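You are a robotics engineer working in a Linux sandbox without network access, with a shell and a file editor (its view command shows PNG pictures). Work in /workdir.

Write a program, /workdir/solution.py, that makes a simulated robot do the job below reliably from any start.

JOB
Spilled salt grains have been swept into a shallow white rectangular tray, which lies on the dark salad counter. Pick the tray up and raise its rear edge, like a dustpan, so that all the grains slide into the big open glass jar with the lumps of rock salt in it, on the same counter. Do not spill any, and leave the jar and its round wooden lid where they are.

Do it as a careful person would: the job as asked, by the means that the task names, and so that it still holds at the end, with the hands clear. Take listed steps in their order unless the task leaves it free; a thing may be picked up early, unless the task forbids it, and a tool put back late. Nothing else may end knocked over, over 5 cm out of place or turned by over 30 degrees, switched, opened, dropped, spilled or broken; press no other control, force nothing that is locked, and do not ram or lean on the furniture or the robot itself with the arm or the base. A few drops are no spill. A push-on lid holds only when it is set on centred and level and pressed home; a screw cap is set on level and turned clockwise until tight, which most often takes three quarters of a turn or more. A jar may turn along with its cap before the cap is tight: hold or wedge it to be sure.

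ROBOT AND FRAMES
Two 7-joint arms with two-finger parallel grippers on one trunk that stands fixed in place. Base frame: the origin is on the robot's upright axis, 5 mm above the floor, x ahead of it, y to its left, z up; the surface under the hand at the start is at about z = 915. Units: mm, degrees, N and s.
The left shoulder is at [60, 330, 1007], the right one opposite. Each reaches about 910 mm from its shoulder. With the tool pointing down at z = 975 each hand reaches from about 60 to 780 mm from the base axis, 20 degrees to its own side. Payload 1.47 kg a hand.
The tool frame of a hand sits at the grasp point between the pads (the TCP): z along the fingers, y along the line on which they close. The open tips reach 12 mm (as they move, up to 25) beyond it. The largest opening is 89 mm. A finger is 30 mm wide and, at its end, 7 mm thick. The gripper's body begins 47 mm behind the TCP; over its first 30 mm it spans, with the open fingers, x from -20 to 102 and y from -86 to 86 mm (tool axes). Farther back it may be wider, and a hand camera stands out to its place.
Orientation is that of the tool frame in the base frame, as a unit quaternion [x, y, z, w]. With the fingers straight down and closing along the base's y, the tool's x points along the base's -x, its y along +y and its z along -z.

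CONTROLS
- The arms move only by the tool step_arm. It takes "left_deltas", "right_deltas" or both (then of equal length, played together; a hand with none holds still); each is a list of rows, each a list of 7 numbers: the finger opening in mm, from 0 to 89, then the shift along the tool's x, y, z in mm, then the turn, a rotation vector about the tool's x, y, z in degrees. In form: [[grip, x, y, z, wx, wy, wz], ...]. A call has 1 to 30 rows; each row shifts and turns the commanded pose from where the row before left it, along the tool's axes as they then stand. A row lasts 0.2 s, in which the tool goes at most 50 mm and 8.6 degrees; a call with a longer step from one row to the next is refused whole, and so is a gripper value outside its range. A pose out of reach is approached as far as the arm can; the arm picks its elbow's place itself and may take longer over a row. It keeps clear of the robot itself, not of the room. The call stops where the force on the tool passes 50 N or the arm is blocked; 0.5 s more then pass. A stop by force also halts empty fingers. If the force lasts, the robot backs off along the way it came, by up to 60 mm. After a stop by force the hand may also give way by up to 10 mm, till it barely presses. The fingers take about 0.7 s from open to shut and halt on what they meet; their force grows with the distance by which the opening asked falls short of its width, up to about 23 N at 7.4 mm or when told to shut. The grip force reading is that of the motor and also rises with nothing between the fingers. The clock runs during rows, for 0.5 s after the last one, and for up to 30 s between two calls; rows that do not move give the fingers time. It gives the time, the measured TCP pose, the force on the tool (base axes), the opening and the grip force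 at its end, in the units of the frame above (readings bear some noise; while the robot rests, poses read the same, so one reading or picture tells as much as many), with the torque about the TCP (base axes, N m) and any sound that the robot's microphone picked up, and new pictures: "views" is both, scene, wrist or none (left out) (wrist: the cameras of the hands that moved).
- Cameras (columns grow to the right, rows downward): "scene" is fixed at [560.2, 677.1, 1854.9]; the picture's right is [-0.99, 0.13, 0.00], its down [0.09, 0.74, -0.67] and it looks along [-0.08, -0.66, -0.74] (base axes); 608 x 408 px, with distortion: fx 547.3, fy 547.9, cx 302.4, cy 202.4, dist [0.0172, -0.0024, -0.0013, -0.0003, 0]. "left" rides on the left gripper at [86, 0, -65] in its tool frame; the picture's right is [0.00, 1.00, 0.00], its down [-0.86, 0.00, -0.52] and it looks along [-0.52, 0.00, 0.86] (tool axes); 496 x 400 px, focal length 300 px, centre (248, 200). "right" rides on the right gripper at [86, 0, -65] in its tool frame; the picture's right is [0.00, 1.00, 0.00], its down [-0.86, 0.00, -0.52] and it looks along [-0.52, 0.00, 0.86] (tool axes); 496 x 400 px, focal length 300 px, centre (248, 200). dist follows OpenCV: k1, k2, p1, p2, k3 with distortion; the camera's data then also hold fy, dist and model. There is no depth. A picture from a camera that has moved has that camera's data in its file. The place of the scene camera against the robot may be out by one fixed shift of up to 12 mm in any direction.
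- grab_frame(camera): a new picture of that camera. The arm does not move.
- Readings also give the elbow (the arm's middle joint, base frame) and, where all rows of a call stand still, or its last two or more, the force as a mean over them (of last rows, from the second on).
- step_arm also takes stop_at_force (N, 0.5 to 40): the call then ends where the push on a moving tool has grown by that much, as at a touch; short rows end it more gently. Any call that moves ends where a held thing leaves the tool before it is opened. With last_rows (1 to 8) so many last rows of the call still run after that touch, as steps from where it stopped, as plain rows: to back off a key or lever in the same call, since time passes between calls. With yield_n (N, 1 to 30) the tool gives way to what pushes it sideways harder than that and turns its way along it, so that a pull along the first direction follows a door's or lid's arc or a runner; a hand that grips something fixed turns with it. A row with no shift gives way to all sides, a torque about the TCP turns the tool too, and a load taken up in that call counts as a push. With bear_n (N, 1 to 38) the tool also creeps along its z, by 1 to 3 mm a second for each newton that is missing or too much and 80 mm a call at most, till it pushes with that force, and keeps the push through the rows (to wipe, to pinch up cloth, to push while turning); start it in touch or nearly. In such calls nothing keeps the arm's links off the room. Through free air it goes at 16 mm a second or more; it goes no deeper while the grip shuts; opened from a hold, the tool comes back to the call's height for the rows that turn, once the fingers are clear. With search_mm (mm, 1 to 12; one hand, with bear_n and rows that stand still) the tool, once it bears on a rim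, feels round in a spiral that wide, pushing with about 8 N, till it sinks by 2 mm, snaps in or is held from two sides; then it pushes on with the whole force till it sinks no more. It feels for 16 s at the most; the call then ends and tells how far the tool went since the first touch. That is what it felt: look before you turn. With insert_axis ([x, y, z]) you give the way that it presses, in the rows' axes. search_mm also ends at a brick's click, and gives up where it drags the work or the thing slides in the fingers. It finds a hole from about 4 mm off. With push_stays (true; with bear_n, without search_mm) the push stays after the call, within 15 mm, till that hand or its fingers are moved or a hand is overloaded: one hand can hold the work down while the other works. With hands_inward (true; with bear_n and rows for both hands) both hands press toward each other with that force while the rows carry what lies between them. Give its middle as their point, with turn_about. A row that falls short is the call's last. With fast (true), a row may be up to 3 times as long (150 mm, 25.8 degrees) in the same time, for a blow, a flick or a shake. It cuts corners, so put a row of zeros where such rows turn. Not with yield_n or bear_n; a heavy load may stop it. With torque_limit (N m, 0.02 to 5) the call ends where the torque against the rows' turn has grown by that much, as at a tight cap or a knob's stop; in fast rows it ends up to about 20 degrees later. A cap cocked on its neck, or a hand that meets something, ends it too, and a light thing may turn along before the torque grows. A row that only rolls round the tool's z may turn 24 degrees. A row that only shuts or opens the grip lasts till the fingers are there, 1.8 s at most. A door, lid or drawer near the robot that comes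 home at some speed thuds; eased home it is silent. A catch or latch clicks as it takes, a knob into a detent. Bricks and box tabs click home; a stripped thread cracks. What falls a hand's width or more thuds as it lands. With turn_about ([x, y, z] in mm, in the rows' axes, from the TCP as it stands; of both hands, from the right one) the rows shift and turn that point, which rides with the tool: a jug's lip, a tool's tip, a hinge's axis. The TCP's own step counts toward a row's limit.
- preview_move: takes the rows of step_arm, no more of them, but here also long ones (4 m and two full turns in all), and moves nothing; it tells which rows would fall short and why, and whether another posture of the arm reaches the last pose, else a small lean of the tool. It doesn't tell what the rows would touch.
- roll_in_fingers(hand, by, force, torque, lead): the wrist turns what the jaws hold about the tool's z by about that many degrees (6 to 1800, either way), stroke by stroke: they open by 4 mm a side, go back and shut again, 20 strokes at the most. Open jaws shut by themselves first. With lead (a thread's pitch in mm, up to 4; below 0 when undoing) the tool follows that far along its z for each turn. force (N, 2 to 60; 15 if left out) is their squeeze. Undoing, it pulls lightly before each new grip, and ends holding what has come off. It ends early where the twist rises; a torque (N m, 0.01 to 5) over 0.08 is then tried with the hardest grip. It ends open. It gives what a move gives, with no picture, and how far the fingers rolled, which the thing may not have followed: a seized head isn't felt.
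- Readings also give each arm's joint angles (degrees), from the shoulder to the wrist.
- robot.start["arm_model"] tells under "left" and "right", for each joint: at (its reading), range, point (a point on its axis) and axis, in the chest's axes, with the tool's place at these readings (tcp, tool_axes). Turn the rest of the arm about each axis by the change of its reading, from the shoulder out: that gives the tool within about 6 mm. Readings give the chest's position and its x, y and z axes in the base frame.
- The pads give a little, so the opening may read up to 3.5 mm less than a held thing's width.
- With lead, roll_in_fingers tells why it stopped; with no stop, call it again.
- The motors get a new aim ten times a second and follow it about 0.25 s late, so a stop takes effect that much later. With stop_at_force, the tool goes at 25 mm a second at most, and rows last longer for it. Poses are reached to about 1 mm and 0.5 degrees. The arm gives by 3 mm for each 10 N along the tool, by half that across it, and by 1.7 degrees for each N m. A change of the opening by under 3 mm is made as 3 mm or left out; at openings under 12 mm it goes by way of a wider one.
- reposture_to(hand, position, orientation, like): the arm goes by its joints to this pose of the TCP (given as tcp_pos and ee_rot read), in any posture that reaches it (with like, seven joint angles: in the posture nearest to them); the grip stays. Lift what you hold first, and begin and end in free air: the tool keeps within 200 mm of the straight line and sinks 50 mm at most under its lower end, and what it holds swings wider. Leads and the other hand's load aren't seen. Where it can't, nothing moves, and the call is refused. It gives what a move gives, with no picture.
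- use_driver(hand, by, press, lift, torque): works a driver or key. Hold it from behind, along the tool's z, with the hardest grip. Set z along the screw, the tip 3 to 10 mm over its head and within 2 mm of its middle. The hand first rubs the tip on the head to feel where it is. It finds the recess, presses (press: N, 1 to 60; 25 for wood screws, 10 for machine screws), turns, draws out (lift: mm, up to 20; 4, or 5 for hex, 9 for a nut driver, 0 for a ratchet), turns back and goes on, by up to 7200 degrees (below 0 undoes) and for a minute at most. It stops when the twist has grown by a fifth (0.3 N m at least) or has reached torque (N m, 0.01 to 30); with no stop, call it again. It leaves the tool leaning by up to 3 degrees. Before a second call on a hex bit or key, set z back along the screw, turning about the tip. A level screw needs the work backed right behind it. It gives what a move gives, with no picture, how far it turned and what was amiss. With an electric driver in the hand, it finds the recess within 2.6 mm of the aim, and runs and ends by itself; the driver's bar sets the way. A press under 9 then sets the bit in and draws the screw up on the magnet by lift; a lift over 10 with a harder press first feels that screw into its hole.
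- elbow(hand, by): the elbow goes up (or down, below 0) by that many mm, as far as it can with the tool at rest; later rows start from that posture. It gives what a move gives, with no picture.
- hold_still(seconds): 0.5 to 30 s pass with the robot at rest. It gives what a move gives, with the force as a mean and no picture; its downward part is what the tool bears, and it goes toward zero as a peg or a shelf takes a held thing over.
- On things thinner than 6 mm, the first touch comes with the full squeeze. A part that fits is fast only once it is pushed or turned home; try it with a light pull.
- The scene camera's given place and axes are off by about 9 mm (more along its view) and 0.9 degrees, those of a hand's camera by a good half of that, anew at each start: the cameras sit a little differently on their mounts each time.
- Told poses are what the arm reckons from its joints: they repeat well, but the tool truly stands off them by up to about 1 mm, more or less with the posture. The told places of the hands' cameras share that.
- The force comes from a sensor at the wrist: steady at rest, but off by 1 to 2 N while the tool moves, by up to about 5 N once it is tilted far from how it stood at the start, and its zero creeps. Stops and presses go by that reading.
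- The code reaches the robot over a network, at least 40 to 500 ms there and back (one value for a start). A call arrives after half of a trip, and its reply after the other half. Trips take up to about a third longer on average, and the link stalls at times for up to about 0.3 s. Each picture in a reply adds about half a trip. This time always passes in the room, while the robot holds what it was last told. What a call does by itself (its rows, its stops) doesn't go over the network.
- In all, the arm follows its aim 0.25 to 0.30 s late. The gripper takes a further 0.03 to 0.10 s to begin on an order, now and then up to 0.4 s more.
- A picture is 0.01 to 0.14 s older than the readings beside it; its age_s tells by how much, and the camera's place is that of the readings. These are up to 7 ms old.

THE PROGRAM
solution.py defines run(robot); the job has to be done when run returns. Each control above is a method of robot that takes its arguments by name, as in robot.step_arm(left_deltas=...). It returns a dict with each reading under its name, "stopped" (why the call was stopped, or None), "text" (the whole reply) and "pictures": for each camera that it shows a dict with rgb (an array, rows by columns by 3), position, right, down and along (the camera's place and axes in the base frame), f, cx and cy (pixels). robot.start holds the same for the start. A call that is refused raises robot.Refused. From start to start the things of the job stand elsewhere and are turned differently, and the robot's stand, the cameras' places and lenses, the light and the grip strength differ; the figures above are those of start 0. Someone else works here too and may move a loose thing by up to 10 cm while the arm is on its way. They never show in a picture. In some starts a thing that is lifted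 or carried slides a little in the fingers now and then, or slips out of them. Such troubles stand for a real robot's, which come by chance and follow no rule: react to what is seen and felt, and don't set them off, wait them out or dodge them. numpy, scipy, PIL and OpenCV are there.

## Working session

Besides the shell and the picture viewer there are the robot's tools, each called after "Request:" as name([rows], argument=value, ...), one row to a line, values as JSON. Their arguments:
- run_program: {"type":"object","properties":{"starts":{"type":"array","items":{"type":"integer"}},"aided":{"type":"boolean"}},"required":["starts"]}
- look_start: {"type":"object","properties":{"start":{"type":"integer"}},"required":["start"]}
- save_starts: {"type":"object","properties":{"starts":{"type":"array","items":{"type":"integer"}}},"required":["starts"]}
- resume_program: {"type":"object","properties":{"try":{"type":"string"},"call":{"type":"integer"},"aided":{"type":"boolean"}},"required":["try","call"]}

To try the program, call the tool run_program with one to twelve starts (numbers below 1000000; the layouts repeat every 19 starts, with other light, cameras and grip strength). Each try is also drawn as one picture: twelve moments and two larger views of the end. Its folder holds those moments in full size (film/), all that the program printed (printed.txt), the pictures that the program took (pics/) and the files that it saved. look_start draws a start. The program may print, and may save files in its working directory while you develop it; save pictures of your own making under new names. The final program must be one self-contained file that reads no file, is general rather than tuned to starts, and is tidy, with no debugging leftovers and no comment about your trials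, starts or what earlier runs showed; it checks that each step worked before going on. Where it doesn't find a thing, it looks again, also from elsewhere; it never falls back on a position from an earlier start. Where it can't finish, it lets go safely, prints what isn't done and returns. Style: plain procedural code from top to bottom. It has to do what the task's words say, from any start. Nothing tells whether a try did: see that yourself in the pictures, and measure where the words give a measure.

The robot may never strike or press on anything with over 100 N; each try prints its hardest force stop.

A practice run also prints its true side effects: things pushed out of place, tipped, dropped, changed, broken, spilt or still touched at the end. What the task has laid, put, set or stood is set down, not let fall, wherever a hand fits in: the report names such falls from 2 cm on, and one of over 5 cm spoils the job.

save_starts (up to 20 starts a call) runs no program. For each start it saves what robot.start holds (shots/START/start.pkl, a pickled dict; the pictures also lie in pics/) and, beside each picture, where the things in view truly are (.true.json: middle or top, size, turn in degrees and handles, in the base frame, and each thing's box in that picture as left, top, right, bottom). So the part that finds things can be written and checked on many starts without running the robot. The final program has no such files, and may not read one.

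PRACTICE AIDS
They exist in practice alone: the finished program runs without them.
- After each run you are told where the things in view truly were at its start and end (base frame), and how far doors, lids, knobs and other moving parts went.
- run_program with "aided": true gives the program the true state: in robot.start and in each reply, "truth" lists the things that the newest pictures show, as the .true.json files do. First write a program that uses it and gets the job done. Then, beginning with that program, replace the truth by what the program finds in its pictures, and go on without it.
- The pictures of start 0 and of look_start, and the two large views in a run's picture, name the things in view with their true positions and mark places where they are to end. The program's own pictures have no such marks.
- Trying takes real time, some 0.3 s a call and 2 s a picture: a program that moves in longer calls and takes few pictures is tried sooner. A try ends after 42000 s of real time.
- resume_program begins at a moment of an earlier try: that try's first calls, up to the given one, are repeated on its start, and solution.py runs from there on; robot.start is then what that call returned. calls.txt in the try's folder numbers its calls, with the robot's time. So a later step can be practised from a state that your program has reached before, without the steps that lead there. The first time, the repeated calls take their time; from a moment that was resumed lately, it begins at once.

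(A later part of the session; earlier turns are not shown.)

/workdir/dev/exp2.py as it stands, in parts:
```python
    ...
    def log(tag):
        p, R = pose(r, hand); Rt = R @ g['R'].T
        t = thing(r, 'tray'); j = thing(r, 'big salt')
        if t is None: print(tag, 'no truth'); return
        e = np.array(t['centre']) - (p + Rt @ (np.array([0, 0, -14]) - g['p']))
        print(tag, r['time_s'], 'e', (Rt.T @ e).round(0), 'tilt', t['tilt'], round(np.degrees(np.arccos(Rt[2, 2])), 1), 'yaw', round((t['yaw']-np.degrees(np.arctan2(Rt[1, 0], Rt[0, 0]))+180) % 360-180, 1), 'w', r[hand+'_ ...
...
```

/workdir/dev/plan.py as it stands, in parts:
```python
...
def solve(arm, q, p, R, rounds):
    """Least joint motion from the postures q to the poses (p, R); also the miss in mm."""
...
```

```bash
cd /workdir && cat dev/exp2.py && cat dev/rect.py && cat dev/mont.py && ls runs/008_start24 runs/008_start24/*
```

```text
import pickle
CAM = np.array([86., 0, -65])
CAM_AXES = np.array([[0, 1, 0], [-0.855, 0, -0.518], [-0.518, 0, 0.855]]).T

def pose(r, hand):
    return np.array(r[hand+'_tcp_pos'], float), Rot.from_quat(r[hand+'_ee_rot']).as_matrix()

def rows_along(p, R, path, grip, mm, deg):
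    rows = []
    for p1, R1 in path:
        w = Rot.from_matrix(R.T @ R1).as_rotvec()
        n = int(max(1, np.ceil(np.linalg.norm(p1-p)/mm), np.ceil(np.degrees(np.linalg.norm(w))/deg)))
        for i in range(n):
            Ri = R @ Rot.from_rotvec(w*i/n).as_matrix()
            rows.append([float(v) for v in [grip, *(Ri.T @ (p1-p)/n), *np.degrees(w/n)]])
        p, R = p1, R1
    return rows

def go(robot, r, hand, path, grip, mm=30, deg=6, **kw):
    rows = rows_along(*pose(r, hand), path, grip, mm, deg)
    for k in range(0, len(rows), 30):
        r = robot.step_arm(**{hand+'_deltas': rows[k:k+30]}, **kw)
        if r['stopped']:
            print('stopped', r['stopped'][:150]); break
    p, R = pose(r, hand)
    if np.linalg.norm(p-path[-1][0]) > 3 and not r['stopped']:
        print('err', np.round(p-path[-1][0],1), r[hand+'_joint angles'], [l for l in r['text'].split('\n') if 'reach' in l])
    extra = [k for k in r if not k.startswith(('left', 'right', 'chest')) and k not in ('stopped', 'text', 'time_s', 'truth', 'pictures')]
    if extra: print({k: r[k] for k in extra})
    return r

def thing(r, name):
    t = [t for t in r['truth'] if name in t['name']]
    return t[0] if t else None

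def aim(p, target, outward):
    """Tool axes at p that turn the camera to the target; the camera lies on the side of 'outward'."""
    R = np.eye(3) * 0
    for _ in range(4):
        along = target - p - R @ CAM
        along /= np.linalg.norm(along)
        right = np.cross(along, outward)
        right /= np.linalg.norm(right)
        R = np.stack([right, np.cross(along, right), along], 1) @ CAM_AXES.T
        if R[:, 0] @ outward < 0:
            R = np.stack([-right, np.cross(along, -right), along], 1) @ CAM_AXES.T
    return R

def travel(robot, arm, p, R, q):
    return robot.reposture_to(hand=arm['hand'], position=[float(v) for v in p], orientation=[float(v) for v in Rot.from_matrix(R).as_quat()], like=[float(v) for v in np.degrees(q)])

def look_at(robot, arm, target, world):
    out = np.append(target[:2] - arm['point'][0, :2], 0); far = np.linalg.norm(out); out /= far
    ps = np.array([target - out*b + UP*(world['counter']+h-target[2]) for b in range(40, 400, 30) for h in (290, 340)])
    Rs = np.array([aim(p, target, out + UP) for p in ps])
    q, c = postures(arm, ps, Rs, world)
    c += np.linalg.norm(ps - target, axis=1)/200 + ramp(hand_gap(arm, ps, Rs, world), 40, 5)
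    k = np.argmin(c)
    print('look', ps[k].round(), c[k].round(2), np.degrees(q[k]).round())
    return travel(robot, arm, ps[k], Rs[k], q[k])

def run(robot):
    r = robot.start
    pics = []
    def snap(tag, *cams):
        for cam in cams:
            f = robot.grab_frame(camera=cam)
            pics.append((tag, cam, f['pictures'][cam], f['truth'], r))
        return f
    def world_of(f):
        tray = thing(f, 'tray'); jar = thing(f, 'big salt jar')
        return dict(tray=np.array(tray['centre'][:2]), yaw=tray['yaw'], counter=tray['foot_top_z'][0], jar=np.array(jar['centre'][:2]), heap=-1, side=430)
    world = world_of(r)
    arms = {h: make_arm(r, h) for h in ('left', 'right')}
    plan = make_plans(arms.values(), world)[0]
    arm = plan['arm']
    hand = arm['hand']; other = 'left' if hand == 'right' else 'right'
    sgn = arms[other]['side']
    J = np.append(world['jar'], world['counter']+35)
    p = np.array([260, sgn*530, 1340.])
    R = aim(p, J + 60*UP, p - np.append(J[:2], 1340))
    q, c = postures(arms[other], p[None], R[None], world)
    print('park', c, np.degrees(q).round())
    r = travel(robot, arms[other], p, R, q[0])
    r = look_at(robot, arm, J, world)
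    snap('jar', hand, other)
    r = look_at(robot, arm, np.append(world['tray'], world['counter']+28), world)
    snap('tray', hand)
    for attempt in range(3):
        g, route = plan['grasp'], plan['route']
        print('plan', round(plan['cost'],2), hand, g['out'], g['place'], g['slant'], route['corner'], route['swing'])
        Z = turn(UP, world['yaw']); centre = np.append(world['tray'], world['counter']+TRAY_HEIGHT)
        gp, gR = centre + Z @ g['p'], Z @ g['R']
        near = gp - 50*gR[:, 2]
        hover = gp - 120*gR[:, 2] + 50*UP
        high = hover.copy(); high[2] = world['counter']+290
        for x in (hover, high):
            while stretch(arm, x, gR) > 625:
                v = arm['point'][0, :2] - x[:2]; x[:2] += 5*v/np.linalg.norm(v)
        q = plan['q'][None]
        for x in (near, hover, (hover+high)/2, high):
            q = solve(arm, q, x[None], gR[None], 6)[0]
        r = travel(robot, arm, high, gR, q[0])
        r = go(robot, r, hand, [(hover, gR)], 40)
        f = snap('hover', hand, 'scene')
        w2 = world_of(f)
        if max(np.linalg.norm(w2[k]-world[k]) for k in ('tray', 'jar')) < 3:
            r = go(robot, r, hand, [(near, gR), (gp - 10*gR[:, 2], gR)], 40, mm=20)
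            w2 = world_of(r)
            if max(np.linalg.norm(w2[k]-world[k]) for k in ('tray', 'jar')) < 3:
                break
        print('MOVED', r['time_s'], world, w2)
        world = w2
        r = go(robot, r, hand, [(near, gR), (hover, gR), (high, gR)] if pose(r, hand)[0][2] < near[2] else [(high, gR)], 40)
        plan = make_plans([arm], world)[0]
    r = go(robot, r, hand, [(gp + 10*gR[:, 2], gR)], 40, mm=2, stop_at_force=4)
    print('touch', (gR.T @ (pose(r, hand)[0]-gp)).round(1), r[hand+'_wrist_force'], np.degrees(plan['q']).round(), r[hand+'_joint angles'])
    r = go(robot, r, hand, [(gp, gR)], 40, mm=5)
    snap('open', hand)
    r = robot.step_arm(**{hand+'_deltas': [[0, 0, 0, 0, 0, 0, 0]]*3})
    snap('shut', hand)
    def log(tag):
        p, R = pose(r, hand); Rt = R @ g['R'].T
        t = thing(r, 'tray'); j = thing(r, 'big salt')
        if t is None: print(tag, 'no truth'); return
        e = np.array(t['centre']) - (p + Rt @ (np.array([0, 0, -14]) - g['p']))
        print(tag, r['time_s'], 'e', (Rt.T @ e).round(0), 'tilt', t['tilt'], round(np.degrees(np.arccos(Rt[2, 2])), 1), 'yaw', round((t['yaw']-np.degrees(np.arctan2(Rt[1, 0], Rt[0, 0]))+180) % 360-180, 1), 'w', r[hand+'_grip_width'], r[hand+'_grip_force'], r[hand+'_wrist_force'], j and j['centre'])
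    snap('shut', 'scene')
    log('shut')
    path = [(c + R @ g['p'], R @ g['R']) for c, R in zip(route['c'], route['R'])]
    r = go(robot, r, hand, path[:1], 0, mm=10)
    log('lift')
    snap('lift', hand, 'scene')
    for k in (1, 5, 9):
        r = go(robot, r, hand, path[k:k+4], 0, mm=20, deg=4)
        log('carry')
    snap('over', hand, other, 'scene')
    for k in (13, 16, 18, 20):
        r = go(robot, r, hand, path[k:k+(3 if k in (13, 20) else 2)], 0, deg=2 if k == 13 else 1)
        log('pour')
        if k == 16: snap('pour', hand, other, 'scene')
    r = go(robot, r, hand, path[:11:-1], 0)
    log('back')
    r = go(robot, r, hand, path[12::-1], 0)
    log('back')
    r = go(robot, r, hand, [(gp+8*UP, gR)], 0, mm=15)
    r = go(robot, r, hand, [(gp-5*UP, gR)], 0, mm=2, stop_at_force=4)
    log('down')
    r = robot.step_arm(**{hand+'_deltas': [[40, 0, 0, 0, 0, 0, 0]]*3})
    r = go(robot, r, hand, [(near, gR), (hover, gR)], 40)
    snap('end', hand)
    r = go(robot, r, hand, [(high, gR)], 89)
    r = look_at(robot, arm, np.append(world['jar'], world['counter']+35), world)
    snap('endjar', hand)
    pickle.dump([(a, b, c, d, {k: v for k, v in e.items() if k != 'pictures'}) for a, b, c, d, e in pics], open('pics.pkl', 'wb'))
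import numpy as np, cv2, pickle
def project(c, P):
    d = P - np.array(c['position'])
    x = d @ np.array(c['right']); y = d @ np.array(c['down']); z = d @ np.array(c['along'])
    x = x/z; y = y/z
    if 'dist' in c:
        k1,k2,p1,p2,k3 = c['dist']; r2 = x*x+y*y; g = 1+k1*r2+k2*r2*r2+k3*r2**3
        x, y = x*g+2*p1*x*y+p2*(r2+2*x*x), y*g+p1*(r2+2*y*y)+2*p2*x*y
    u = c['cx']+c['f']*x; v = c['cy']+c.get('fy',c['f'])*y
    u = np.where(z>1,u,-1e4); v=np.where(z>1,v,-1e4)
    return np.stack([u,v],-1)
def ortho(c, centre, yaw, z, half=(130,100), s=4):
    a = np.radians(yaw)
    xs = np.arange(-half[0]*s, half[0]*s)/s; ys = -np.arange(-half[1]*s, half[1]*s)/s
    X, Y = np.meshgrid(xs, ys)
    P = np.stack([centre[0]+X*np.cos(a)-Y*np.sin(a), centre[1]+X*np.sin(a)+Y*np.cos(a), np.full_like(X, z)], -1)
    uv = project(c, P).astype(np.float32)-0.5
    return cv2.remap(c['rgb'], uv[...,0], uv[...,1], cv2.INTER_CUBIC)
import sys,cv2,numpy as np,glob,os
d=sys.argv[1]; cols=int(sys.argv[2]); sc=float(sys.argv[3]); names=sys.argv[4:]
ims=[]
for n in names:
    for f in sorted(glob.glob(f'{d}/{n}*.png') if not n.endswith('.png') else glob.glob(f'{d}/{n}')):
        im=cv2.resize(cv2.imread(f),None,fx=sc,fy=sc,interpolation=cv2.INTER_CUBIC if sc>1 else cv2.INTER_AREA)
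        cv2.putText(im,os.path.basename(f)[:-4],(5,20),0,0.6,(0,255,255),1); ims.append(im)
H=max(i.shape[0] for i in ims); W=max(i.shape[1] for i in ims)
ims=[cv2.copyMakeBorder(i,0,H-i.shape[0],0,W-i.shape[1],0) for i in ims]
while len(ims)%cols: ims.append(ims[0]*0)
cv2.imwrite('/workdir/dev/v.png',np.vstack([np.hstack(ims[k:k+cols]) for k in range(0,len(ims),cols)]))
runs/008_start24/calls.txt
runs/008_start24/film.png
runs/008_start24/pics.pkl
runs/008_start24/printed.txt
runs/008_start24/solution.py

runs/008_start24:
calls.txt
film
film.png
pics
pics.pkl
printed.txt
solution.py

runs/008_start24/film:
00_0s.png
01_6s.png
02_16s.png
03_22s.png
04_26s.png
05_32s.png
06_45s.png
07_45s.png
08_57s.png
09_63s.png
10_75s.png
11_79s.png

runs/008_start24/pics:
000_left.json
000_left.png
000_right.json
000_right.png
000_scene.json
000_scene.png
004_left.json
004_left.png
005_right.json
005_right.png
008_left.json
008_left.png
011_left.json
011_left.png
012_scene.json
012_scene.png
017_left.json
017_left.png
019_left.json
019_left.png
020_scene.json
020_scene.png
022_left.json
022_left.png
023_scene.json
023_scene.png
028_left.json
028_left.png
029_right.json
029_right.png
030_scene.json
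030_scene.png
034_left.json
034_left.png
035_right.json
035_right.png
036_scene.json
036_scene.png
051_left.json
051_left.png
054_left.json
054_left.png
```

```bash
cd /workdir && for s in 20 24 28 36; do echo == $s; cat runs/008_start$s/printed.txt | cut -c1-220; done
```

```text
== 20
park [0.20630895] [[-68.   0.  -1.  52.  33. 144.  68.]]
look [ 405.   79. 1213.] 1.29 [ 50. -10.   0. 100.  -0.  59.   0.]
look [ 752.  -68. 1213.] 1.46 [21. 21.  0. 73. -0. 36.  0.]
plan 2.43 right [-1.  0.  0.] 0 -40 [1 1] -16.0
stopped stopped in row 11 (right hand): the force on the tool changed by as much as was asked; the commanded pose now lies on the row's line, as far along as 
{'stopped in row 11 (right hand)': "the force on the tool changed by as much as was asked; the commanded pose now lies on the row's line, as far along as the tool got"}
touch [ 1.  -0.6  4. ] [1.0, 0.5, 3.0] [ 21.  56. -16.  53.  32.  33.  -8.] [19.6, 56.9, -13.8, 51.5, 30.1, 33.1, -6.7]
shut 21.9 e [-0. -2.  2.] tilt 0 0.1 yaw -0.1 w 2.8 25.1 [-0.2, 0.6, 1.8] [431.0, 110.0, 1010.0]
lift 24.2 e [-0. -1.  1.] tilt 0 0.4 yaw -0.1 w 2.8 25.2 [-0.1, 0.8, -0.6] [431.0, 110.0, 1010.0]
carry 27.7 e [-1. -2.  1.] tilt 2 1.7 yaw -0.7 w 2.8 25.6 [-0.1, 0.9, -0.3] [431.0, 110.0, 1010.0]
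carry 30.1 e [-0. -2.  1.] tilt 7 6.6 yaw 0.1 w 2.8 25.2 [0.1, 0.9, -0.6] [431.0, 110.0, 1010.0]
carry 32.3 e [ 0. -0. -4.] tilt 14 15.1 yaw -0.5 w 3.1 25.1 [0.0, 0.7, -1.0] [431.0, 110.0, 1010.0]
pour 37.0 e [ 1.  1. -4.] tilt 46 46.5 yaw -0.1 w 2.8 25.4 [0.1, 1.7, -0.8] [431.0, 110.0, 1010.0]
pour 42.0 e [ 1.  2. -3.] tilt 66 67.5 yaw 1.2 w 2.8 25.2 [0.5, 2.7, -0.3] [431.0, 110.0, 1010.0]
pour 47.4 e [ 2.  2. -2.] tilt 87 88.6 yaw 1.7 w 2.8 25.4 [0.7, 3.5, 0.7] [431.0, 110.0, 1010.0]
pour 55.3 e [ 2.  2. -1.] tilt 119 120.0 yaw 0.6 w 2.8 24.8 [1.0, 4.7, 1.9] [431.0, 110.0, 1010.0]
back 60.2 e [ 1.  0. -3.] tilt 14 14.9 yaw -0.1 w 2.8 25.3 [0.1, 0.8, -0.1] [431.0, 110.0, 1010.0]
back 66.3 e [ 1.  0. -4.] tilt 1 0.2 yaw 0.1 w 3.1 25.4 [0.0, 0.9, -0.1] [431.0, 110.0, 1010.0]
stopped stopped in row 4 (right hand): the held thing left the tool; the commanded pose is now the measured one
{'stopped in row 4 (right hand)': 'the held thing left the tool; the commanded pose is now the measured one'}
stopped stopped in row 4 (right hand): the force on the tool changed by as much as was asked; the commanded pose now lies on the row's line, as far along as t
{'stopped in row 4 (right hand)': "the force on the tool changed by as much as was asked; the commanded pose now lies on the row's line, as far along as the tool got"}
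down 69.5 e [  3.  -0. -21.] tilt 0 0.7 yaw -0.9 w 0.0 20.2 [-0.1, 0.7, 2.7] [431.0, 110.0, 1010.0]
look [ 405.   79. 1213.] 1.29 [ 50. -10.   0. 100.  -0.  59.   0.]
== 24
park [0.46369182] [[-72.   7.   2.  46.  41. 152.  66.]]
look [ 379.  135. 1210.] 1.29 [ 31. -41.  -0. 124.   0.  65.  -0.]
look [ 721.  355. 1210.] 1.33 [-2. 17. -0. 68.  0. 64. -0.]
plan 1.26 left [0. 1. 0.] 0 -20 [-1 -1] 16.0
stopped stopped in row 9 (left hand): the force on the tool changed by as much as was asked; the commanded pose now lies on the row's line, as far along as th
{'stopped in row 9 (left hand)': "the force on the tool changed by as much as was asked; the commanded pose now lies on the row's line, as far along as the tool got"}
touch [ 0.8 -0.   2.3] [0.7, -0.2, -0.2] [ 13.  29.  -6.  86. -14.  45.   8.] [11.8, 29.9, -4.8, 85.8, -14.9, 45.6, 8.5]
shut 23.8 e [-1.  1.  1.] tilt 0 0.3 yaw 0.3 w 2.6 20.0 [0.6, -0.3, -0.7] [413.0, 114.0, 1008.0]
stopped stopped in row 7 (left hand): the held thing left the tool; the commanded pose is now the measured one
{'stopped in row 7 (left hand)': 'the held thing left the tool; the commanded pose is now the measured one'}
lift 25.8 e [ -0.  -1. -60.] tilt 0 0.3 yaw -2.2 w 0.0 18.4 [0.6, -0.3, -0.7] [413.0, 114.0, 1008.0]
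carry 29.5 e [-149. -122. -225.] tilt 0 1.7 yaw -7.3 w 0.0 18.7 [0.9, -0.3, -0.7] [413.0, 114.0, 1008.0]
carry 32.5 e [-327. -221. -189.] tilt 0 6.4 yaw -12.3 w 0.0 18.7 [0.7, -0.1, -0.7] [413.0, 114.0, 1008.0]
carry 35.5 e [-524. -292.  -84.] tilt 0 15.1 yaw -17.2 w 0.0 18.7 [0.5, 0.4, -0.3] [413.0, 114.0, 1008.0]
pour 39.9 e [-504. -272.  174.] tilt 0 46.5 yaw -7.5 w 0.0 19.0 [-0.3, 0.1, 0.4] [413.0, 114.0, 1008.0]
pour 44.9 e [-432. -203.  321.] tilt 0 67.8 yaw 6.4 w 0.0 18.7 [-0.6, 0.1, 1.1] [413.0, 114.0, 1008.0]
pour 50.1 e [-339. -107.  411.] tilt 0 88.1 yaw 24.9 w 0.0 18.3 [-0.4, 0.1, 2.0] [413.0, 114.0, 1008.0]
pour 57.9 e [-166.   67.  447.] tilt 0 120.5 yaw 53.9 w 0.0 19.0 [0.6, -0.1, 2.1] [413.0, 114.0, 1008.0]
back 62.7 e [-524. -292.  -85.] tilt 0 14.9 yaw -16.9 w 0.0 18.3 [0.3, -0.2, -0.3] [413.0, 114.0, 1008.0]
back 69.0 e [  1.  -1. -61.] tilt 0 0.1 yaw -2.0 w 0.0 18.6 [0.7, -0.2, -0.6] [413.0, 114.0, 1008.0]
err [ 1.7  0.6 12.1] [11.9, 28.3, -5.0, 85.1, -14.6, 46.7, 8.0] []
stopped stopped in row 4 (left hand): the force on the tool changed by as much as was asked; the commanded pose now lies on the row's line, as far along as th
{'stopped in row 4 (left hand)': "the force on the tool changed by as much as was asked; the commanded pose now lies on the row's line, as far along as the tool got"}
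down 71.7 e [  0.   1. -22.] tilt 0 0.7 yaw -2.2 w 0.0 19.1 [0.8, -0.1, 2.0] [413.0, 114.0, 1008.0]
err [-0.7  0.3 -3.1] [14.5, 18.6, -3.7, 76.7, -14.0, 66.0, 6.1] []
look [ 379.  135. 1210.] 1.29 [ 31. -41.  -0. 124.   0.  65.  -0.]
== 28
park [0.03630335] [[-79.  -8.  -2.  71.  49. 138.  79.]]
look [ 777. -245. 1216.] 1.37 [ 7. 21. -0. 70.  0. 45. -0.]
look [ 469. -229. 1216.] 1.33 [ 14. -31.  -0. 117.   0.  63.  -0.]
plan 1.85 right [0. 1. 0.] -0.5 -40 [ 1 -1] 32.0
touch [ 0.1 -0.1 10.8] [-0.4, -0.1, -1.1] [ 46.  -7.   0. 132. -41.  76. 146.] [43.8, -7.2, 1.4, 132.8, -40.8, 74.0, 145.5]
shut 25.7 e [-0.  0.  1.] tilt 0 0.2 yaw -0.3 w 2.8 24.9 [-0.3, 0.1, -0.9] [876.0, -233.0, 1013.0]
stopped stopped in row 7 (right hand): the held thing left the tool; the commanded pose is now the measured one
{'stopped in row 7 (right hand)': 'the held thing left the tool; the commanded pose is now the measured one'}
lift 27.6 e [  2.  -2. -54.] tilt 0 0.4 yaw -1.1 w 0.0 23.3 [-0.5, -0.1, -0.9] [876.0, -233.0, 1013.0]
carry 30.7 e [  21.    8. -231.] tilt 0 1.5 yaw -11.6 w 0.0 22.4 [-0.8, -0.1, -1.0] [876.0, -233.0, 1013.0]
carry 33.9 e [ 196.  100. -224.] tilt 0 6.8 yaw -22.8 w 0.0 22.3 [-0.5, -0.2, -1.3] [876.0, -233.0, 1013.0]
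carry 36.9 e [ 420.  129. -185.] tilt 0 15.0 yaw -33.7 w 0.0 22.5 [-0.4, -0.4, -0.8] [876.0, -233.0, 1013.0]
pour 41.5 e [ 473.   69. -102.] tilt 0 46.4 yaw -43.5 w 0.0 22.7 [-0.7, 0.0, -2.0] [876.0, -233.0, 1013.0]
pour 46.6 e [487.  55. -35.] tilt 0 67.6 yaw -57.3 w 0.0 22.6 [-1.1, 0.0, -2.7] [876.0, -233.0, 1013.0]
pour 52.0 e [485.  59.  34.] tilt 0 89.0 yaw -77.1 w 0.0 22.3 [-1.5, 0.2, -3.3] [876.0, -233.0, 1013.0]
pour 59.8 e [461.  83. 113.] tilt 0 119.6 yaw -104.3 w 0.0 23.0 [-1.3, 0.2, -4.0] [876.0, -233.0, 1013.0]
back 64.9 e [ 419.  125. -184.] tilt 0 15.1 yaw -34.0 w 0.0 22.4 [-0.5, -0.3, -1.3] [876.0, -233.0, 1013.0]
back 70.5 e [  1.  -1. -61.] tilt 0 0.1 yaw -1.1 w 0.0 23.0 [-0.5, -0.4, -1.0] [876.0, -233.0, 1013.0]
err [ 0.7  1.5 11.9] [42.2, -8.7, 4.7, 130.0, -39.9, 77.9, 144.5] []
stopped stopped in row 2 (right hand): the force on the tool changed by as much as was asked; the commanded pose now lies on the row's line, as far along as t
{'stopped in row 2 (right hand)': "the force on the tool changed by as much as was asked; the commanded pose now lies on the row's line, as far along as the tool got"}
down 73.0 e [  1.  -2. -21.] tilt 0 0.5 yaw -1.7 w 0.0 22.7 [-1.3, 0.3, 0.9] [876.0, -233.0, 1013.0]
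look [ 777. -245. 1216.] 1.37 [ 7. 21. -0. 70.  0. 45. -0.]
== 36
park [0.03629266] [[-79. -10.  -2.  73.  48. 136.  81.]]
look [ 779. -216. 1217.] 1.43 [ 9. 18.  0. 77. -0. 34.  0.]
look [ 446. -303. 1217.] 1.33 [  4. -38.   0. 121.   0.  65.   0.]
plan 2.67 right [-1.  0.  0.] -0.5 -40 [1 1] 32.0
touch [-0.5  0.1 10.4] [0.1, 0.1, 0.4] [ 40. -31.  -1. 153. -45.  72. 137.] [38.8, -30.8, -1.8, 154.1, -45.7, 69.9, 137.7]
shut 27.6 e [ 0. -2.  1.] tilt 0 0.3 yaw -0.0 w 2.7 25.2 [0.0, 0.2, 0.4] [907.0, -196.0, 1015.0]
lift 30.4 e [ 0. -2.  0.] tilt 1 0.3 yaw -0.1 w 2.7 25.7 [0.1, 0.1, -1.3] [907.0, -196.0, 1015.0]
stopped stopped in row 4 (right hand): the held thing left the tool; the commanded pose is now the measured one
{'stopped in row 4 (right hand)': 'the held thing left the tool; the commanded pose is now the measured one'}
carry 32.3 e [   4.   -3. -121.] tilt 0 0.1 yaw -4.6 w 0.0 22.9 [-0.2, 0.1, 0.3] [907.0, -196.0, 1015.0]
carry 36.3 e [-138.  160. -232.] tilt 0 6.6 yaw -22.2 w 0.0 22.6 [-0.5, 0.1, 0.2] [907.0, -196.0, 1015.0]
carry 39.6 e [-205.  364. -209.] tilt 0 15.2 yaw -32.0 w 0.0 22.9 [-0.2, -0.1, -0.1] [907.0, -196.0, 1015.0]
pour 44.8 e [-131.  441. -173.] tilt 0 46.5 yaw -22.6 w 0.0 23.3 [-0.1, 0.3, 0.1] [907.0, -196.0, 1015.0]
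pour 49.9 e [ -94.  474. -127.] tilt 0 67.5 yaw -8.9 w 0.0 22.7 [-0.5, 0.2, 0.5] [907.0, -196.0, 1015.0]
pour 55.9 e [-73. 496. -69.] tilt 0 88.5 yaw 10.8 w 0.0 22.4 [-0.5, 0.0, 0.5] [907.0, -196.0, 1015.0]
pour 64.0 e [-65. 507.  29.] tilt 0 119.8 yaw 38.1 w 0.0 23.2 [-0.7, 0.2, 0.7] [907.0, -196.0, 1015.0]
back 68.9 e [-206.  363. -212.] tilt 0 14.8 yaw -32.2 w 0.0 23.0 [-0.1, 0.0, 0.7] [907.0, -196.0, 1015.0]
back 74.7 e [  6.   1. -60.] tilt 0 0.3 yaw -0.7 w 0.0 22.8 [0.0, 0.1, 0.1] [907.0, -196.0, 1015.0]
err [ 1.1  1.5 11.2] [41.1, -32.9, -1.6, 151.3, -44.4, 74.4, 136.1] []
stopped stopped in row 3 (right hand): the force on the tool changed by as much as was asked; the commanded pose now lies on the row's line, as far along as t
{'stopped in row 3 (right hand)': "the force on the tool changed by as much as was asked; the commanded pose now lies on the row's line, as far along as the tool got"}
down 77.5 e [  6.  -3. -20.] tilt 0 0.3 yaw -1.1 w 0.0 22.7 [0.6, 0.7, 2.9] [907.0, -196.0, 1015.0]
look [ 779. -216. 1217.] 1.43 [ 9. 18.  0. 77. -0. 34.  0.]
```

```bash
cd /workdir && cat runs/008_start24/calls.txt | cut -c1-200 | head -40; python3 dev/mont.py runs/008_start24/pics 3 1 008_left 011_left 017_left 019_left 022_left 023_scene
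```

```text
1 5.6 s reposture_to
2 9.1 s reposture_to
3 9.2 s grab_frame
4 9.2 s grab_frame
5 12.0 s reposture_to
6 12.1 s grab_frame
7 14.1 s reposture_to
8 16.3 s step_arm
9 16.3 s grab_frame
10 16.4 s grab_frame
11 18.8 s step_arm
12 21.2 s step_arm
13 22.1 s step_arm
14 22.1 s grab_frame
15 23.8 s step_arm
16 23.8 s grab_frame
17 23.9 s grab_frame
18 25.8 s step_arm
19 25.8 s grab_frame
20 25.9 s grab_frame
21 29.5 s step_arm
22 32.5 s step_arm
23 35.5 s step_arm
24 35.5 s grab_frame
25 35.6 s grab_frame
26 35.7 s grab_frame
27 39.9 s step_arm
28 44.9 s step_arm
29 44.9 s grab_frame
30 45.0 s grab_frame
31 45.1 s grab_frame
32 50.1 s step_arm
33 56.7 s step_arm
34 57.9 s step_arm
35 62.7 s step_arm
36 69.0 s step_arm
37 70.5 s step_arm
38 71.7 s step_arm
39 73.3 s step_arm
40 75.1 s step_arm
```

View /workdir/dev/v.png

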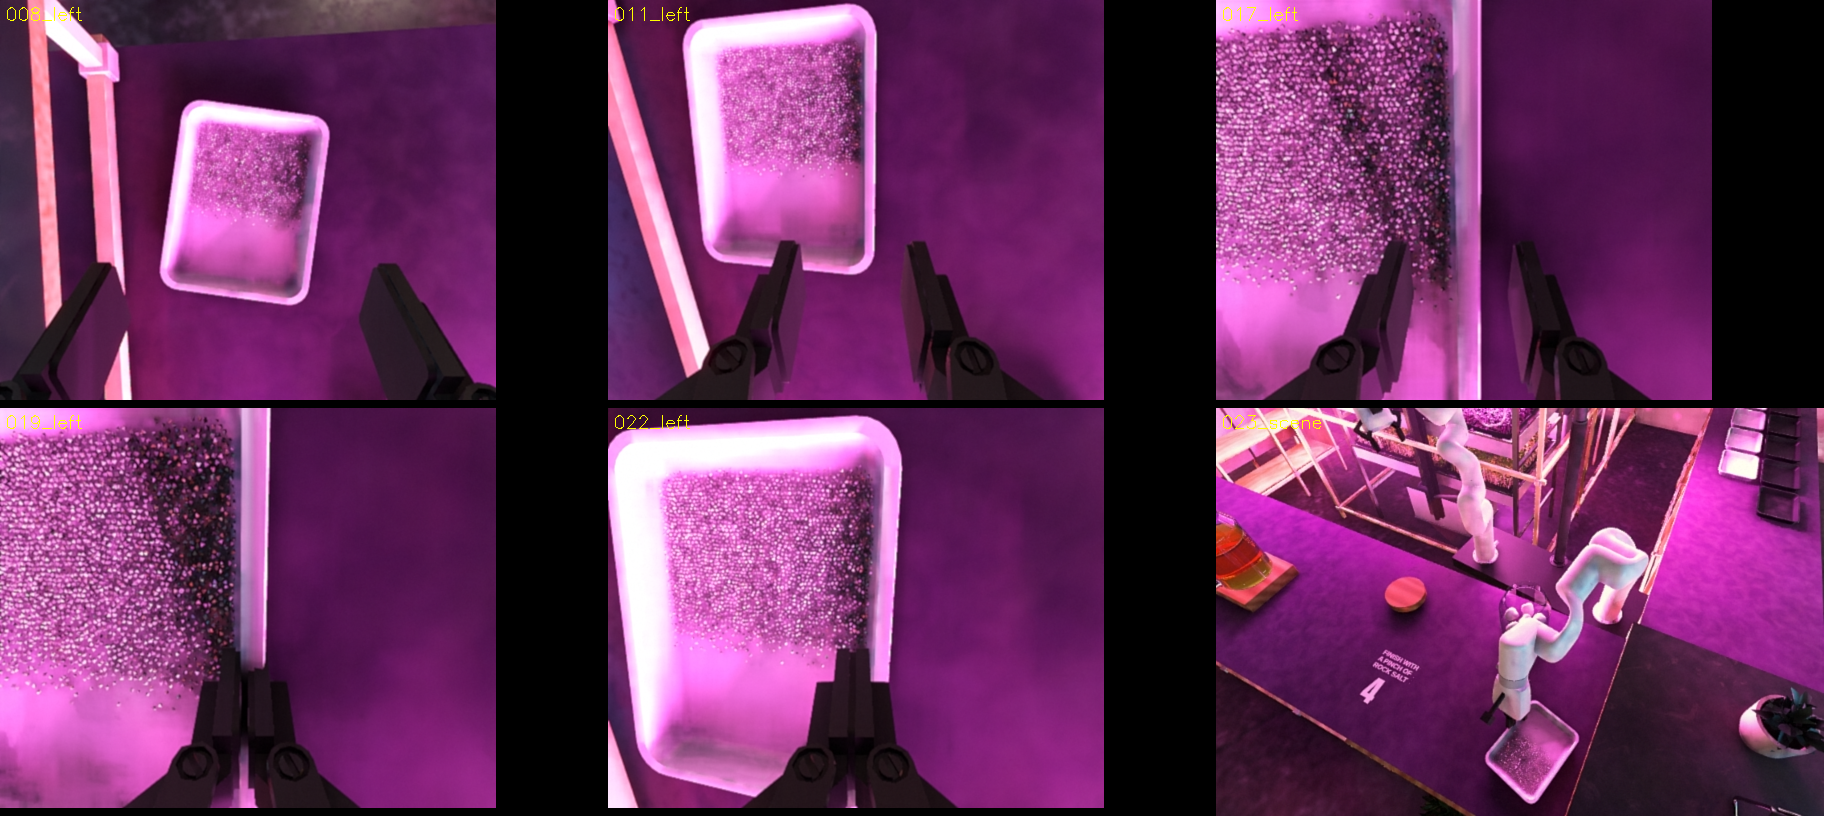

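```bash
cd /workdir && cat > dev/show.py <<'E'
import sys,pickle,cv2,numpy as np,glob
# usage: show.py cols scale tag:cam(hand|other|scene) dirs...
cols=int(sys.argv[1]); sc=float(sys.argv[2]); specs=sys.argv[3].split(','); ims=[]
for d in sys.argv[4:]:
    P=pickle.load(open(d+'/pics.pkl','rb'))
    hand=P[0][1]
    for spec in specs:
        tag,cam=spec.split(':')
        for t,c,p,tr,r in P:
            kind='scene' if c=='scene' else 'hand' if c==hand else 'other'
            if t==tag and kind==cam:
                im=cv2.resize(np.ascontiguousarray(p['rgb'][...,::-1]),None,fx=sc,fy=sc,interpolation=cv2.INTER_AREA)
                cv2.putText(im,d.split('_')[-1]+' '+spec,(5,15),0,0.5,(0,255,255),1); ims.append(im); break
H=max(i.shape[0] for i in ims); W=max(i.shape[1] for i in ims)
ims=[cv2.copyMakeBorder(i,0,H-i.shape[0],0,W-i.shape[1],0) for i in ims]
while len(ims)%cols: ims.append(ims[0]*0)
cv2.imwrite('/workdir/dev/v.png',np.vstack([np.hstack(ims[k:k+cols]) for k in range(0,len(ims),cols)]))
E
python3 dev/show.py 5 0.7 jar:hand,jar:other,over:other,over:scene,endjar:hand runs/008_start19 runs/008_start20 runs/008_start34 runs/008_start36
```

```text
(no output)
```

View /workdir/dev/v.png

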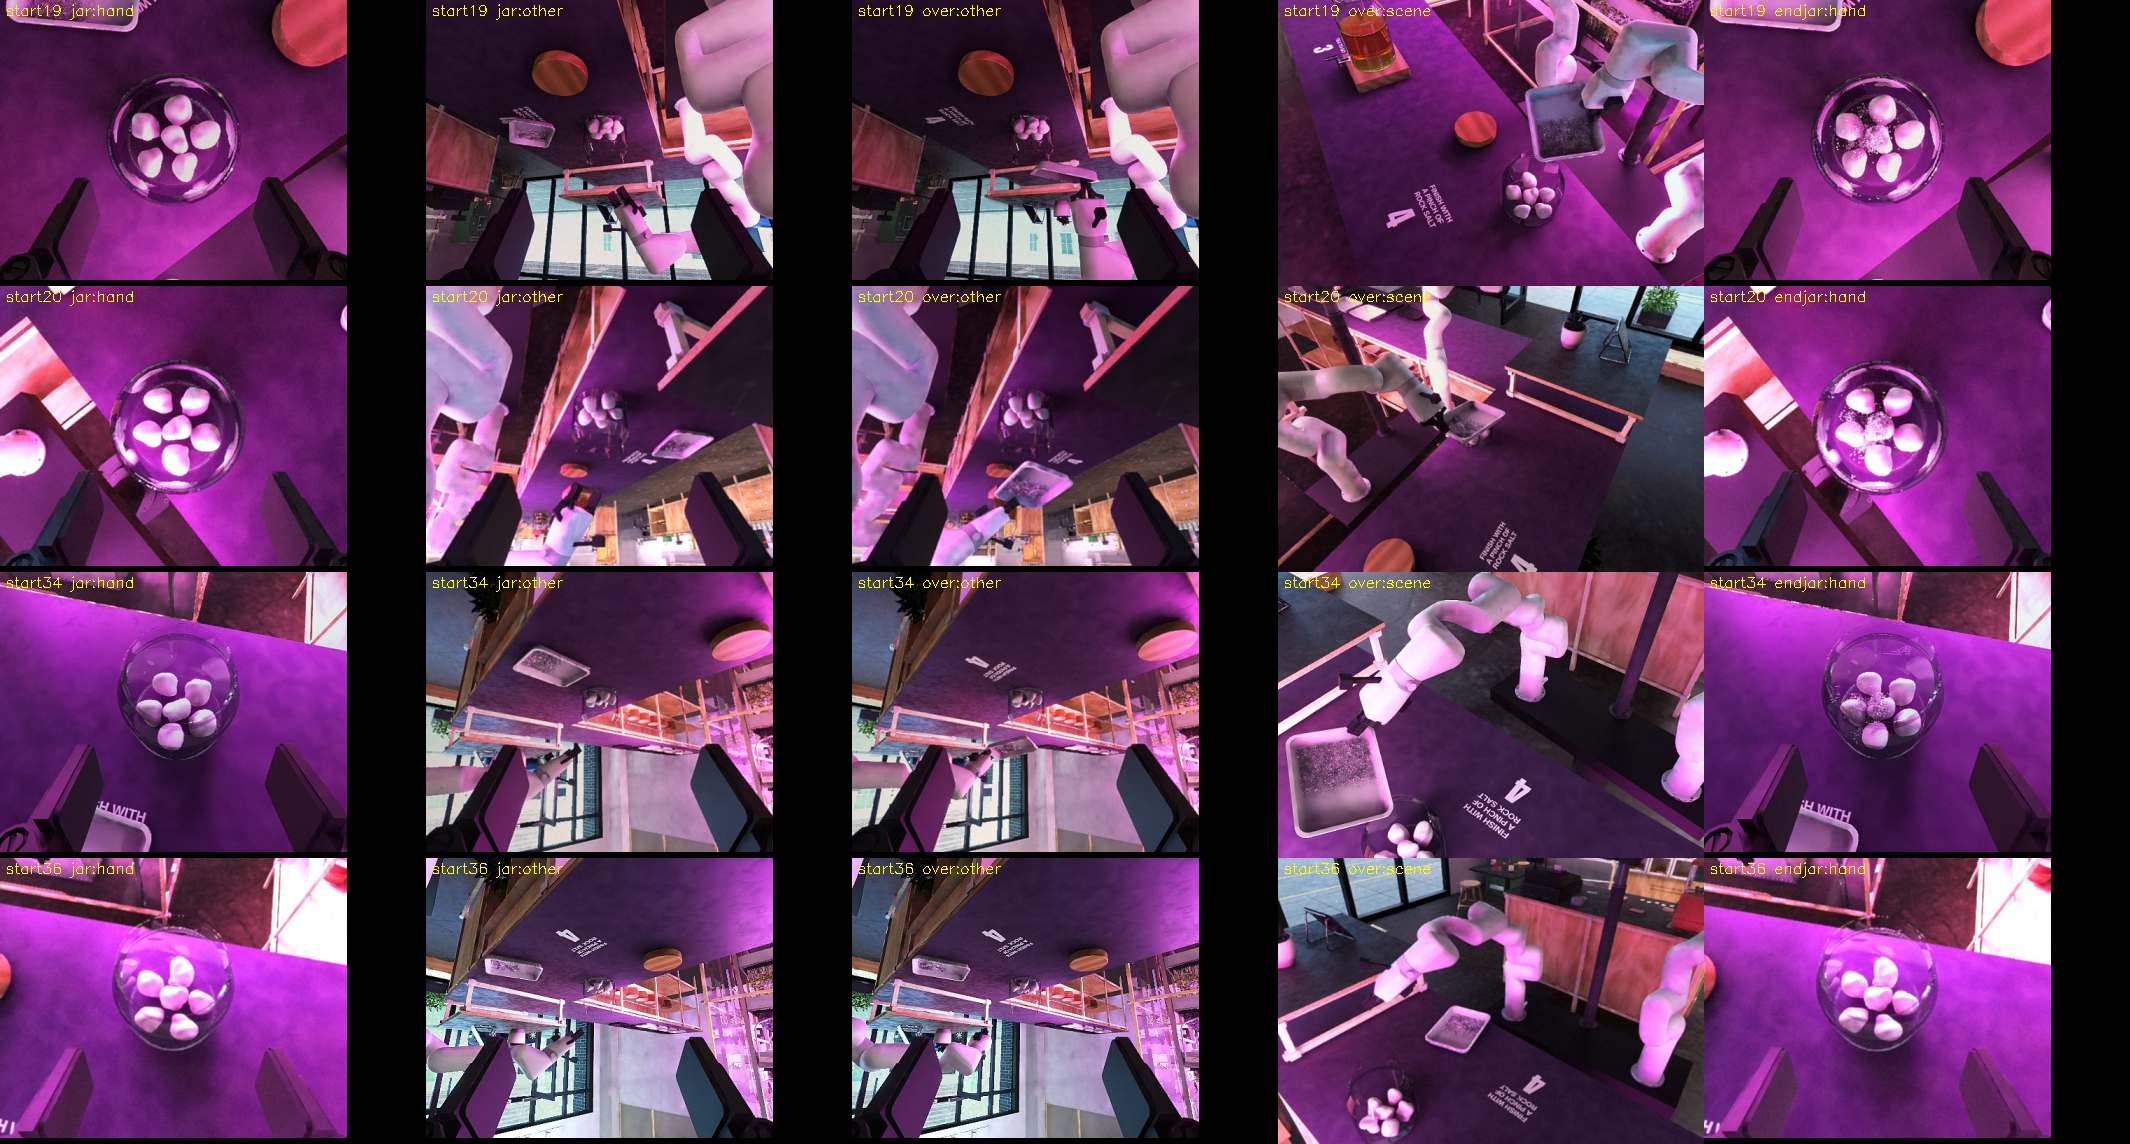

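```bash
cd /workdir && cat > dev/head.py <<'E'
import itertools

import cv2
import numpy as np
from scipy.spatial.transform import Rotation as Rot

UP = np.array([0.0, 0.0, 1.0])
RIM_HALF = np.array([113.5, 88.5])
RIM_CORNER = 22.0
TRAY_HEIGHT = 28.0
LUMP_RING = 52.0
LUMP_RADIUS = 22.0
LUMP_HEIGHT = 35.0


def turn(axis, degrees):
    K, angle = np.cross(np.eye(3), axis), np.radians(np.asarray(degrees))[..., None, None]
    return np.eye(3) + np.sin(angle) * K + (1 - np.cos(angle)) * (K @ K)
E
cat > dev/see.py <<'E'


# ---------------------------------------------------------------- seeing

def project(picture, points):
    d = points - picture['position']
    depth = np.maximum(d @ picture['along'], 1e-3)
    x, y = d @ picture['right'] / depth, d @ picture['down'] / depth
    k1, k2, p1, p2, k3 = picture.get('dist', np.zeros(5))
    r2 = np.minimum(x * x + y * y, 1.5)
    gain = 1 + k1 * r2 + k2 * r2 ** 2 + k3 * r2 ** 3
    u = picture['cx'] + picture['f'] * (x * gain + 2 * p1 * x * y + p2 * (r2 + 2 * x * x))
    v = picture['cy'] + picture.get('fy', picture['f']) * (y * gain + p1 * (r2 + 2 * y * y) + 2 * p2 * x * y)
    return np.clip(np.stack([u, v], -1) - 0.5, -1e4, 1e4).astype(np.float32)


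def brightness(picture, points):
    """The log brightness that the picture shows at a grid of points; NaN outside the picture."""
    level = np.log(picture['rgb'].astype(np.float32) @ np.float32([0.2, 0.4, 0.4]) + 12)
    return cv2.remap(level, project(picture, points), None, cv2.INTER_LINEAR, borderValue=np.nan)


def grid(centre, z, half, step, yaw=0.0):
    x, y = np.meshgrid(np.arange(-half[0], half[0] + 0.1, step), np.arange(-half[1], half[1] + 0.1, step))
    return np.stack([x, y, 0 * x], -1) @ turn(UP, yaw).T + np.append(centre, z)


def circle(count):
    angle = (np.arange(count) + 0.5) * 2 * np.pi / count
    return np.stack([np.cos(angle), np.sin(angle), 0 * angle], 1)


def rim_outline():
    """Points on the outer edge of the tray's rim, and their outward normals."""
    straight = np.append(RIM_HALF - RIM_CORNER, 0)
    normals = list(circle(24))
    points = [np.sign(n) * straight + RIM_CORNER * n for n in normals]
    for axis, sign in itertools.product((0, 1), (1, -1)):
        normal, along = sign * np.eye(3)[axis], np.eye(3)[1 - axis]
        for s in np.linspace(-1, 1, int(straight[1 - axis] / 2.5)):
            points.append(normal * RIM_HALF[axis] + along * s * straight[1 - axis])
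            normals.append(normal)
    return np.array(points), np.array(normals)


def best_match(picture, centre, z, half, step, outlines):
    """Where, on the plane at z, one of the outlines best encloses something bright: score, place and which one."""
    size = int(max(np.abs(points).max() for points, _ in outlines) / step) + 2
    plane = grid(centre, z, np.array(half) + size * step, step)
    slope = np.nan_to_num(np.gradient(cv2.GaussianBlur(brightness(picture, plane), (0, 0), 2.5 / step), step))
    slope = np.float32(slope / (np.hypot(*slope) + 0.03))
    best = (-1, centre, 0)
    for k, (points, normals) in enumerate(outlines):
        cells = np.round(points[:, :2] / step).astype(int) + size
        kernel = np.zeros((2, 2 * size + 1, 2 * size + 1), np.float32)
        kernel[:, cells[:, 1], cells[:, 0]] = -normals[:, 1::-1].T / len(points)
        score = sum(cv2.matchTemplate(slope[i], kernel[i], cv2.TM_CCORR) for i in (0, 1))
        _, top, _, (column, row) = cv2.minMaxLoc(score)
        if top > best[0]:
            best = (top, plane[row + size, column + size, :2], k)
    return best


def fit_rim(picture, centre, yaw, z):
    """Fit the rim's outline to the picture's edges. Gives centre, yaw, the height that the outline's
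    size implies, and the share of the outline that lies on an edge."""
    outline, outward = rim_outline()
    scale = 1.0
    for reach in (12, 8, 5, 3, 3):
        offsets = np.arange(-reach - 1, reach + 1.1, 0.25)
        spokes, normals = outline @ turn(UP, yaw).T, outward @ turn(UP, yaw).T
        profile = brightness(picture, (np.append(centre, z) + scale * spokes)[:, None] + offsets[:, None] * normals[:, None])
        fall = np.nan_to_num(profile[:, :-8] - profile[:, 8:])
        peak = np.maximum(fall - 0.7 * fall.max(1, keepdims=True), 0)
        shift = peak @ offsets[4:-4] / (peak.sum(1) + 1e-9)
        sharp = fall.max(1) > 0.1
        A = np.column_stack([normals[:, :2], np.cross(spokes, normals)[:, 2], (spokes * normals).sum(1)])
        change = np.zeros(4)
        for spread in (reach, reach / 2, 1.5, 1, 1):
            weight = sharp / (1 + ((shift - A @ change) / spread) ** 2) ** 2
            change = np.linalg.solve(A.T * weight @ A + np.diag([0.01, 0.01, 100, 100]), A.T * weight @ shift)
        centre, yaw, scale = centre + change[:2], yaw + np.degrees(change[2]), scale + change[3]
    eye = np.array(picture['position'])
    return centre, yaw, eye[2] + (z - eye[2]) / scale, np.mean(sharp & (np.abs(shift - A @ change) < 1.5))


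def find_tray(picture, centre, half, counter):
    points, normals = rim_outline()
    yaws = np.arange(0, 180, 3.0)
    outlines = [(points @ R.T, normals @ R.T) for R in turn(UP, yaws)]
    score, centre, k = best_match(picture, centre, counter + TRAY_HEIGHT, half, 3, outlines)
    return (score, *fit_rim(picture, centre, yaws[k], counter + TRAY_HEIGHT))


def find_jar(picture, centre, half, counter):
    normals = np.tile(circle(20), (6, 1))
    outlines = []
    for R in turn(UP, np.arange(0, 72, 6.0)):
        lumps = np.vstack([LUMP_RING * circle(5) @ R.T, np.zeros(3)])
        outlines.append((np.repeat(lumps, 20, 0) + LUMP_RADIUS * normals, normals))
    return best_match(picture, centre, counter + LUMP_HEIGHT, half, 2, outlines)
E
cat > dev/test_see.py <<'E'
import pickle,json,glob,sys,time
exec(open('dev/head.py').read()+open('dev/see.py').read())
def th(tr,n):
    t=[t for t in tr if n in t['name']]; return t[0] if t else None
for s in range(19):
    st=pickle.load(open(f'shots/{s}/start.pkl','rb'))
    tr=json.load(open(f'shots/{s}/pics/000_scene.true.json'))
    tr=tr if isinstance(tr,list) else tr['things']
    T,J=th(tr,'tray'),th(tr,'big salt jar')
    p=st['pictures']['scene']
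    t0=time.time()
    sc,c,yaw,z,share=find_tray(p,np.array([650,0.]),(400,480),915)
    t1=time.time()
    sj,cj,k=find_jar(p,np.array([650,0.]),(400,480),915)
    print(s,'tray %.2f share %.2f'%(sc,share),(c-T['centre'][:2]).round(),'yaw %.1f'%((yaw-T['yaw']+90)%180-90),'z %.0f'%(z-T['foot_top_z'][1]),'| jar %.2f'%sj,(cj-J['centre'][:2]).round(),'dist',np.linalg.norm(np.subtract(T['centre'],J['centre'])[:2]).round(),'t %.1f %.1f'%(t1-t0,time.time()-t1))
E
python3 dev/test_see.py
```

```text
0 tray 0.49 share 0.76 [ 15. -13.] yaw -0.7 z 49 | jar 0.48 [10. -8.] dist 337.0 t 0.1 0.1
1 tray 0.61 share 0.93 [12.  8.] yaw -0.5 z 31 | jar 0.34 [ 5. 17.] dist 463.0 t 0.1 0.1
2 tray 0.40 share 0.53 [13. 40.] yaw 0.2 z -5 | jar 0.46 [-1. 16.] dist 476.0 t 0.1 0.0
3 tray 0.45 share 0.90 [-11.   7.] yaw 0.4 z 53 | jar 0.43 [-24.   8.] dist 261.0 t 0.1 0.0
4 tray 0.44 share 0.40 [-33. -30.] yaw -89.4 z 82 | jar 0.40 [-56.  -6.] dist 298.0 t 0.1 0.1
5 tray 0.47 share 0.39 [45. 34.] yaw -89.8 z 25 | jar 0.41 [ 1. 32.] dist 424.0 t 0.1 0.0
6 tray 0.84 share 0.95 [-17. -24.] yaw 0.2 z 0 | jar 0.40 [-24. -16.] dist 288.0 t 0.1 0.1
7 tray 0.71 share 0.76 [9. 7.] yaw 0.9 z 28 | jar 0.50 [ 7. -6.] dist 412.0 t 0.1 0.0
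8 tray 0.81 share 0.93 [33.  0.] yaw 0.6 z 16 | jar 0.72 [24.  2.] dist 446.0 t 0.1 0.1
9 tray 0.48 share 0.70 [4. 9.] yaw 0.2 z 37 | jar 0.52 [10.  3.] dist 368.0 t 0.1 0.1
10 tray 0.71 share 0.94 [-13.  10.] yaw 0.1 z 21 | jar 0.64 [-17.  10.] dist 320.0 t 0.1 0.1
11 tray 0.70 share 0.87 [-7. 17.] yaw 0.1 z 4 | jar 0.34 [-13.   9.] dist 311.0 t 0.1 0.1
12 tray 0.60 share 0.90 [-2. 15.] yaw 0.1 z 44 | jar 0.52 [-9. 24.] dist 329.0 t 0.1 0.1
13 tray 0.41 share 0.42 [-48.  90.] yaw -89.8 z -15 | jar 0.41 [-44.  59.] dist 291.0 t 0.1 0.1
14 tray 0.70 share 0.88 [ 0. -3.] yaw -0.1 z 32 | jar 0.52 [-8. -2.] dist 398.0 t 0.1 0.1
15 tray 0.65 share 0.95 [ -2. -17.] yaw 0.5 z 26 | jar 0.60 [  1. -13.] dist 319.0 t 0.1 0.0
16 tray 0.66 share 0.80 [18. -1.] yaw 0.4 z 36 | jar 0.63 [17. -2.] dist 547.0 t 0.1 0.1
17 tray 0.39 share 0.79 [-12. -16.] yaw -0.2 z 56 | jar 0.43 [ -3. -22.] dist 434.0 t 0.1 0.1
18 tray 0.43 share 0.44 [-32.   7.] yaw 90.0 z 16 | jar 0.63 [-10. -28.] dist 302.0 t 0.1 0.1
```

```bash
cd /workdir && cat > dev/t2.py <<'E'
import pickle,json,glob,sys,time
exec(open('dev/head.py').read()+open('dev/see.py').read())
def th(tr,n):
    t=[t for t in tr if n in t['name']]; return t[0] if t else None
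ims=[]
for s in range(19):
    st=pickle.load(open(f'shots/{s}/start.pkl','rb'))
    tr=json.load(open(f'shots/{s}/pics/000_scene.true.json'))
    tr=tr if isinstance(tr,list) else tr['things']
    T,J=th(tr,'tray'),th(tr,'big salt jar')
    p=st['pictures']['scene']
    G=grid(T['centre'][:2],T['foot_top_z'][1],(190,170),1,T['yaw'])
    im=cv2.remap(p['rgb'],project(p,G),None,cv2.INTER_CUBIC)[...,::-1].copy()
    sc,c,yaw,z,share=find_tray(p,np.array([650,0.]),(400,480),915)
    o=rim_outline()[0]@turn(UP,yaw).T+np.append(c,943)
    e=np.array(p['position']); o=e+(o-e)*(T['foot_top_z'][1]-e[2])/(943-e[2])
    o=(o-np.array(T['centre']))@turn(UP,T['yaw'])
    for x,y,_ in o: cv2.circle(im,(int(x+190),int(y+170)),1,(0,255,0),-1)
    d=np.array(T['centre'])-e
    cv2.putText(im,'%d el %.0f d %.0f'%(s,np.degrees(np.arcsin(-d[2]/np.linalg.norm(d))),np.linalg.norm(d)),(5,20),0,0.6,(0,255,255),1)
    ims.append(im)
ims.append(ims[0]*0)
cv2.imwrite('dev/v.png',np.vstack([np.hstack(ims[k:k+5]) for k in range(0,20,5)]))
E
python3 dev/t2.py
```

```text
(no output)
```

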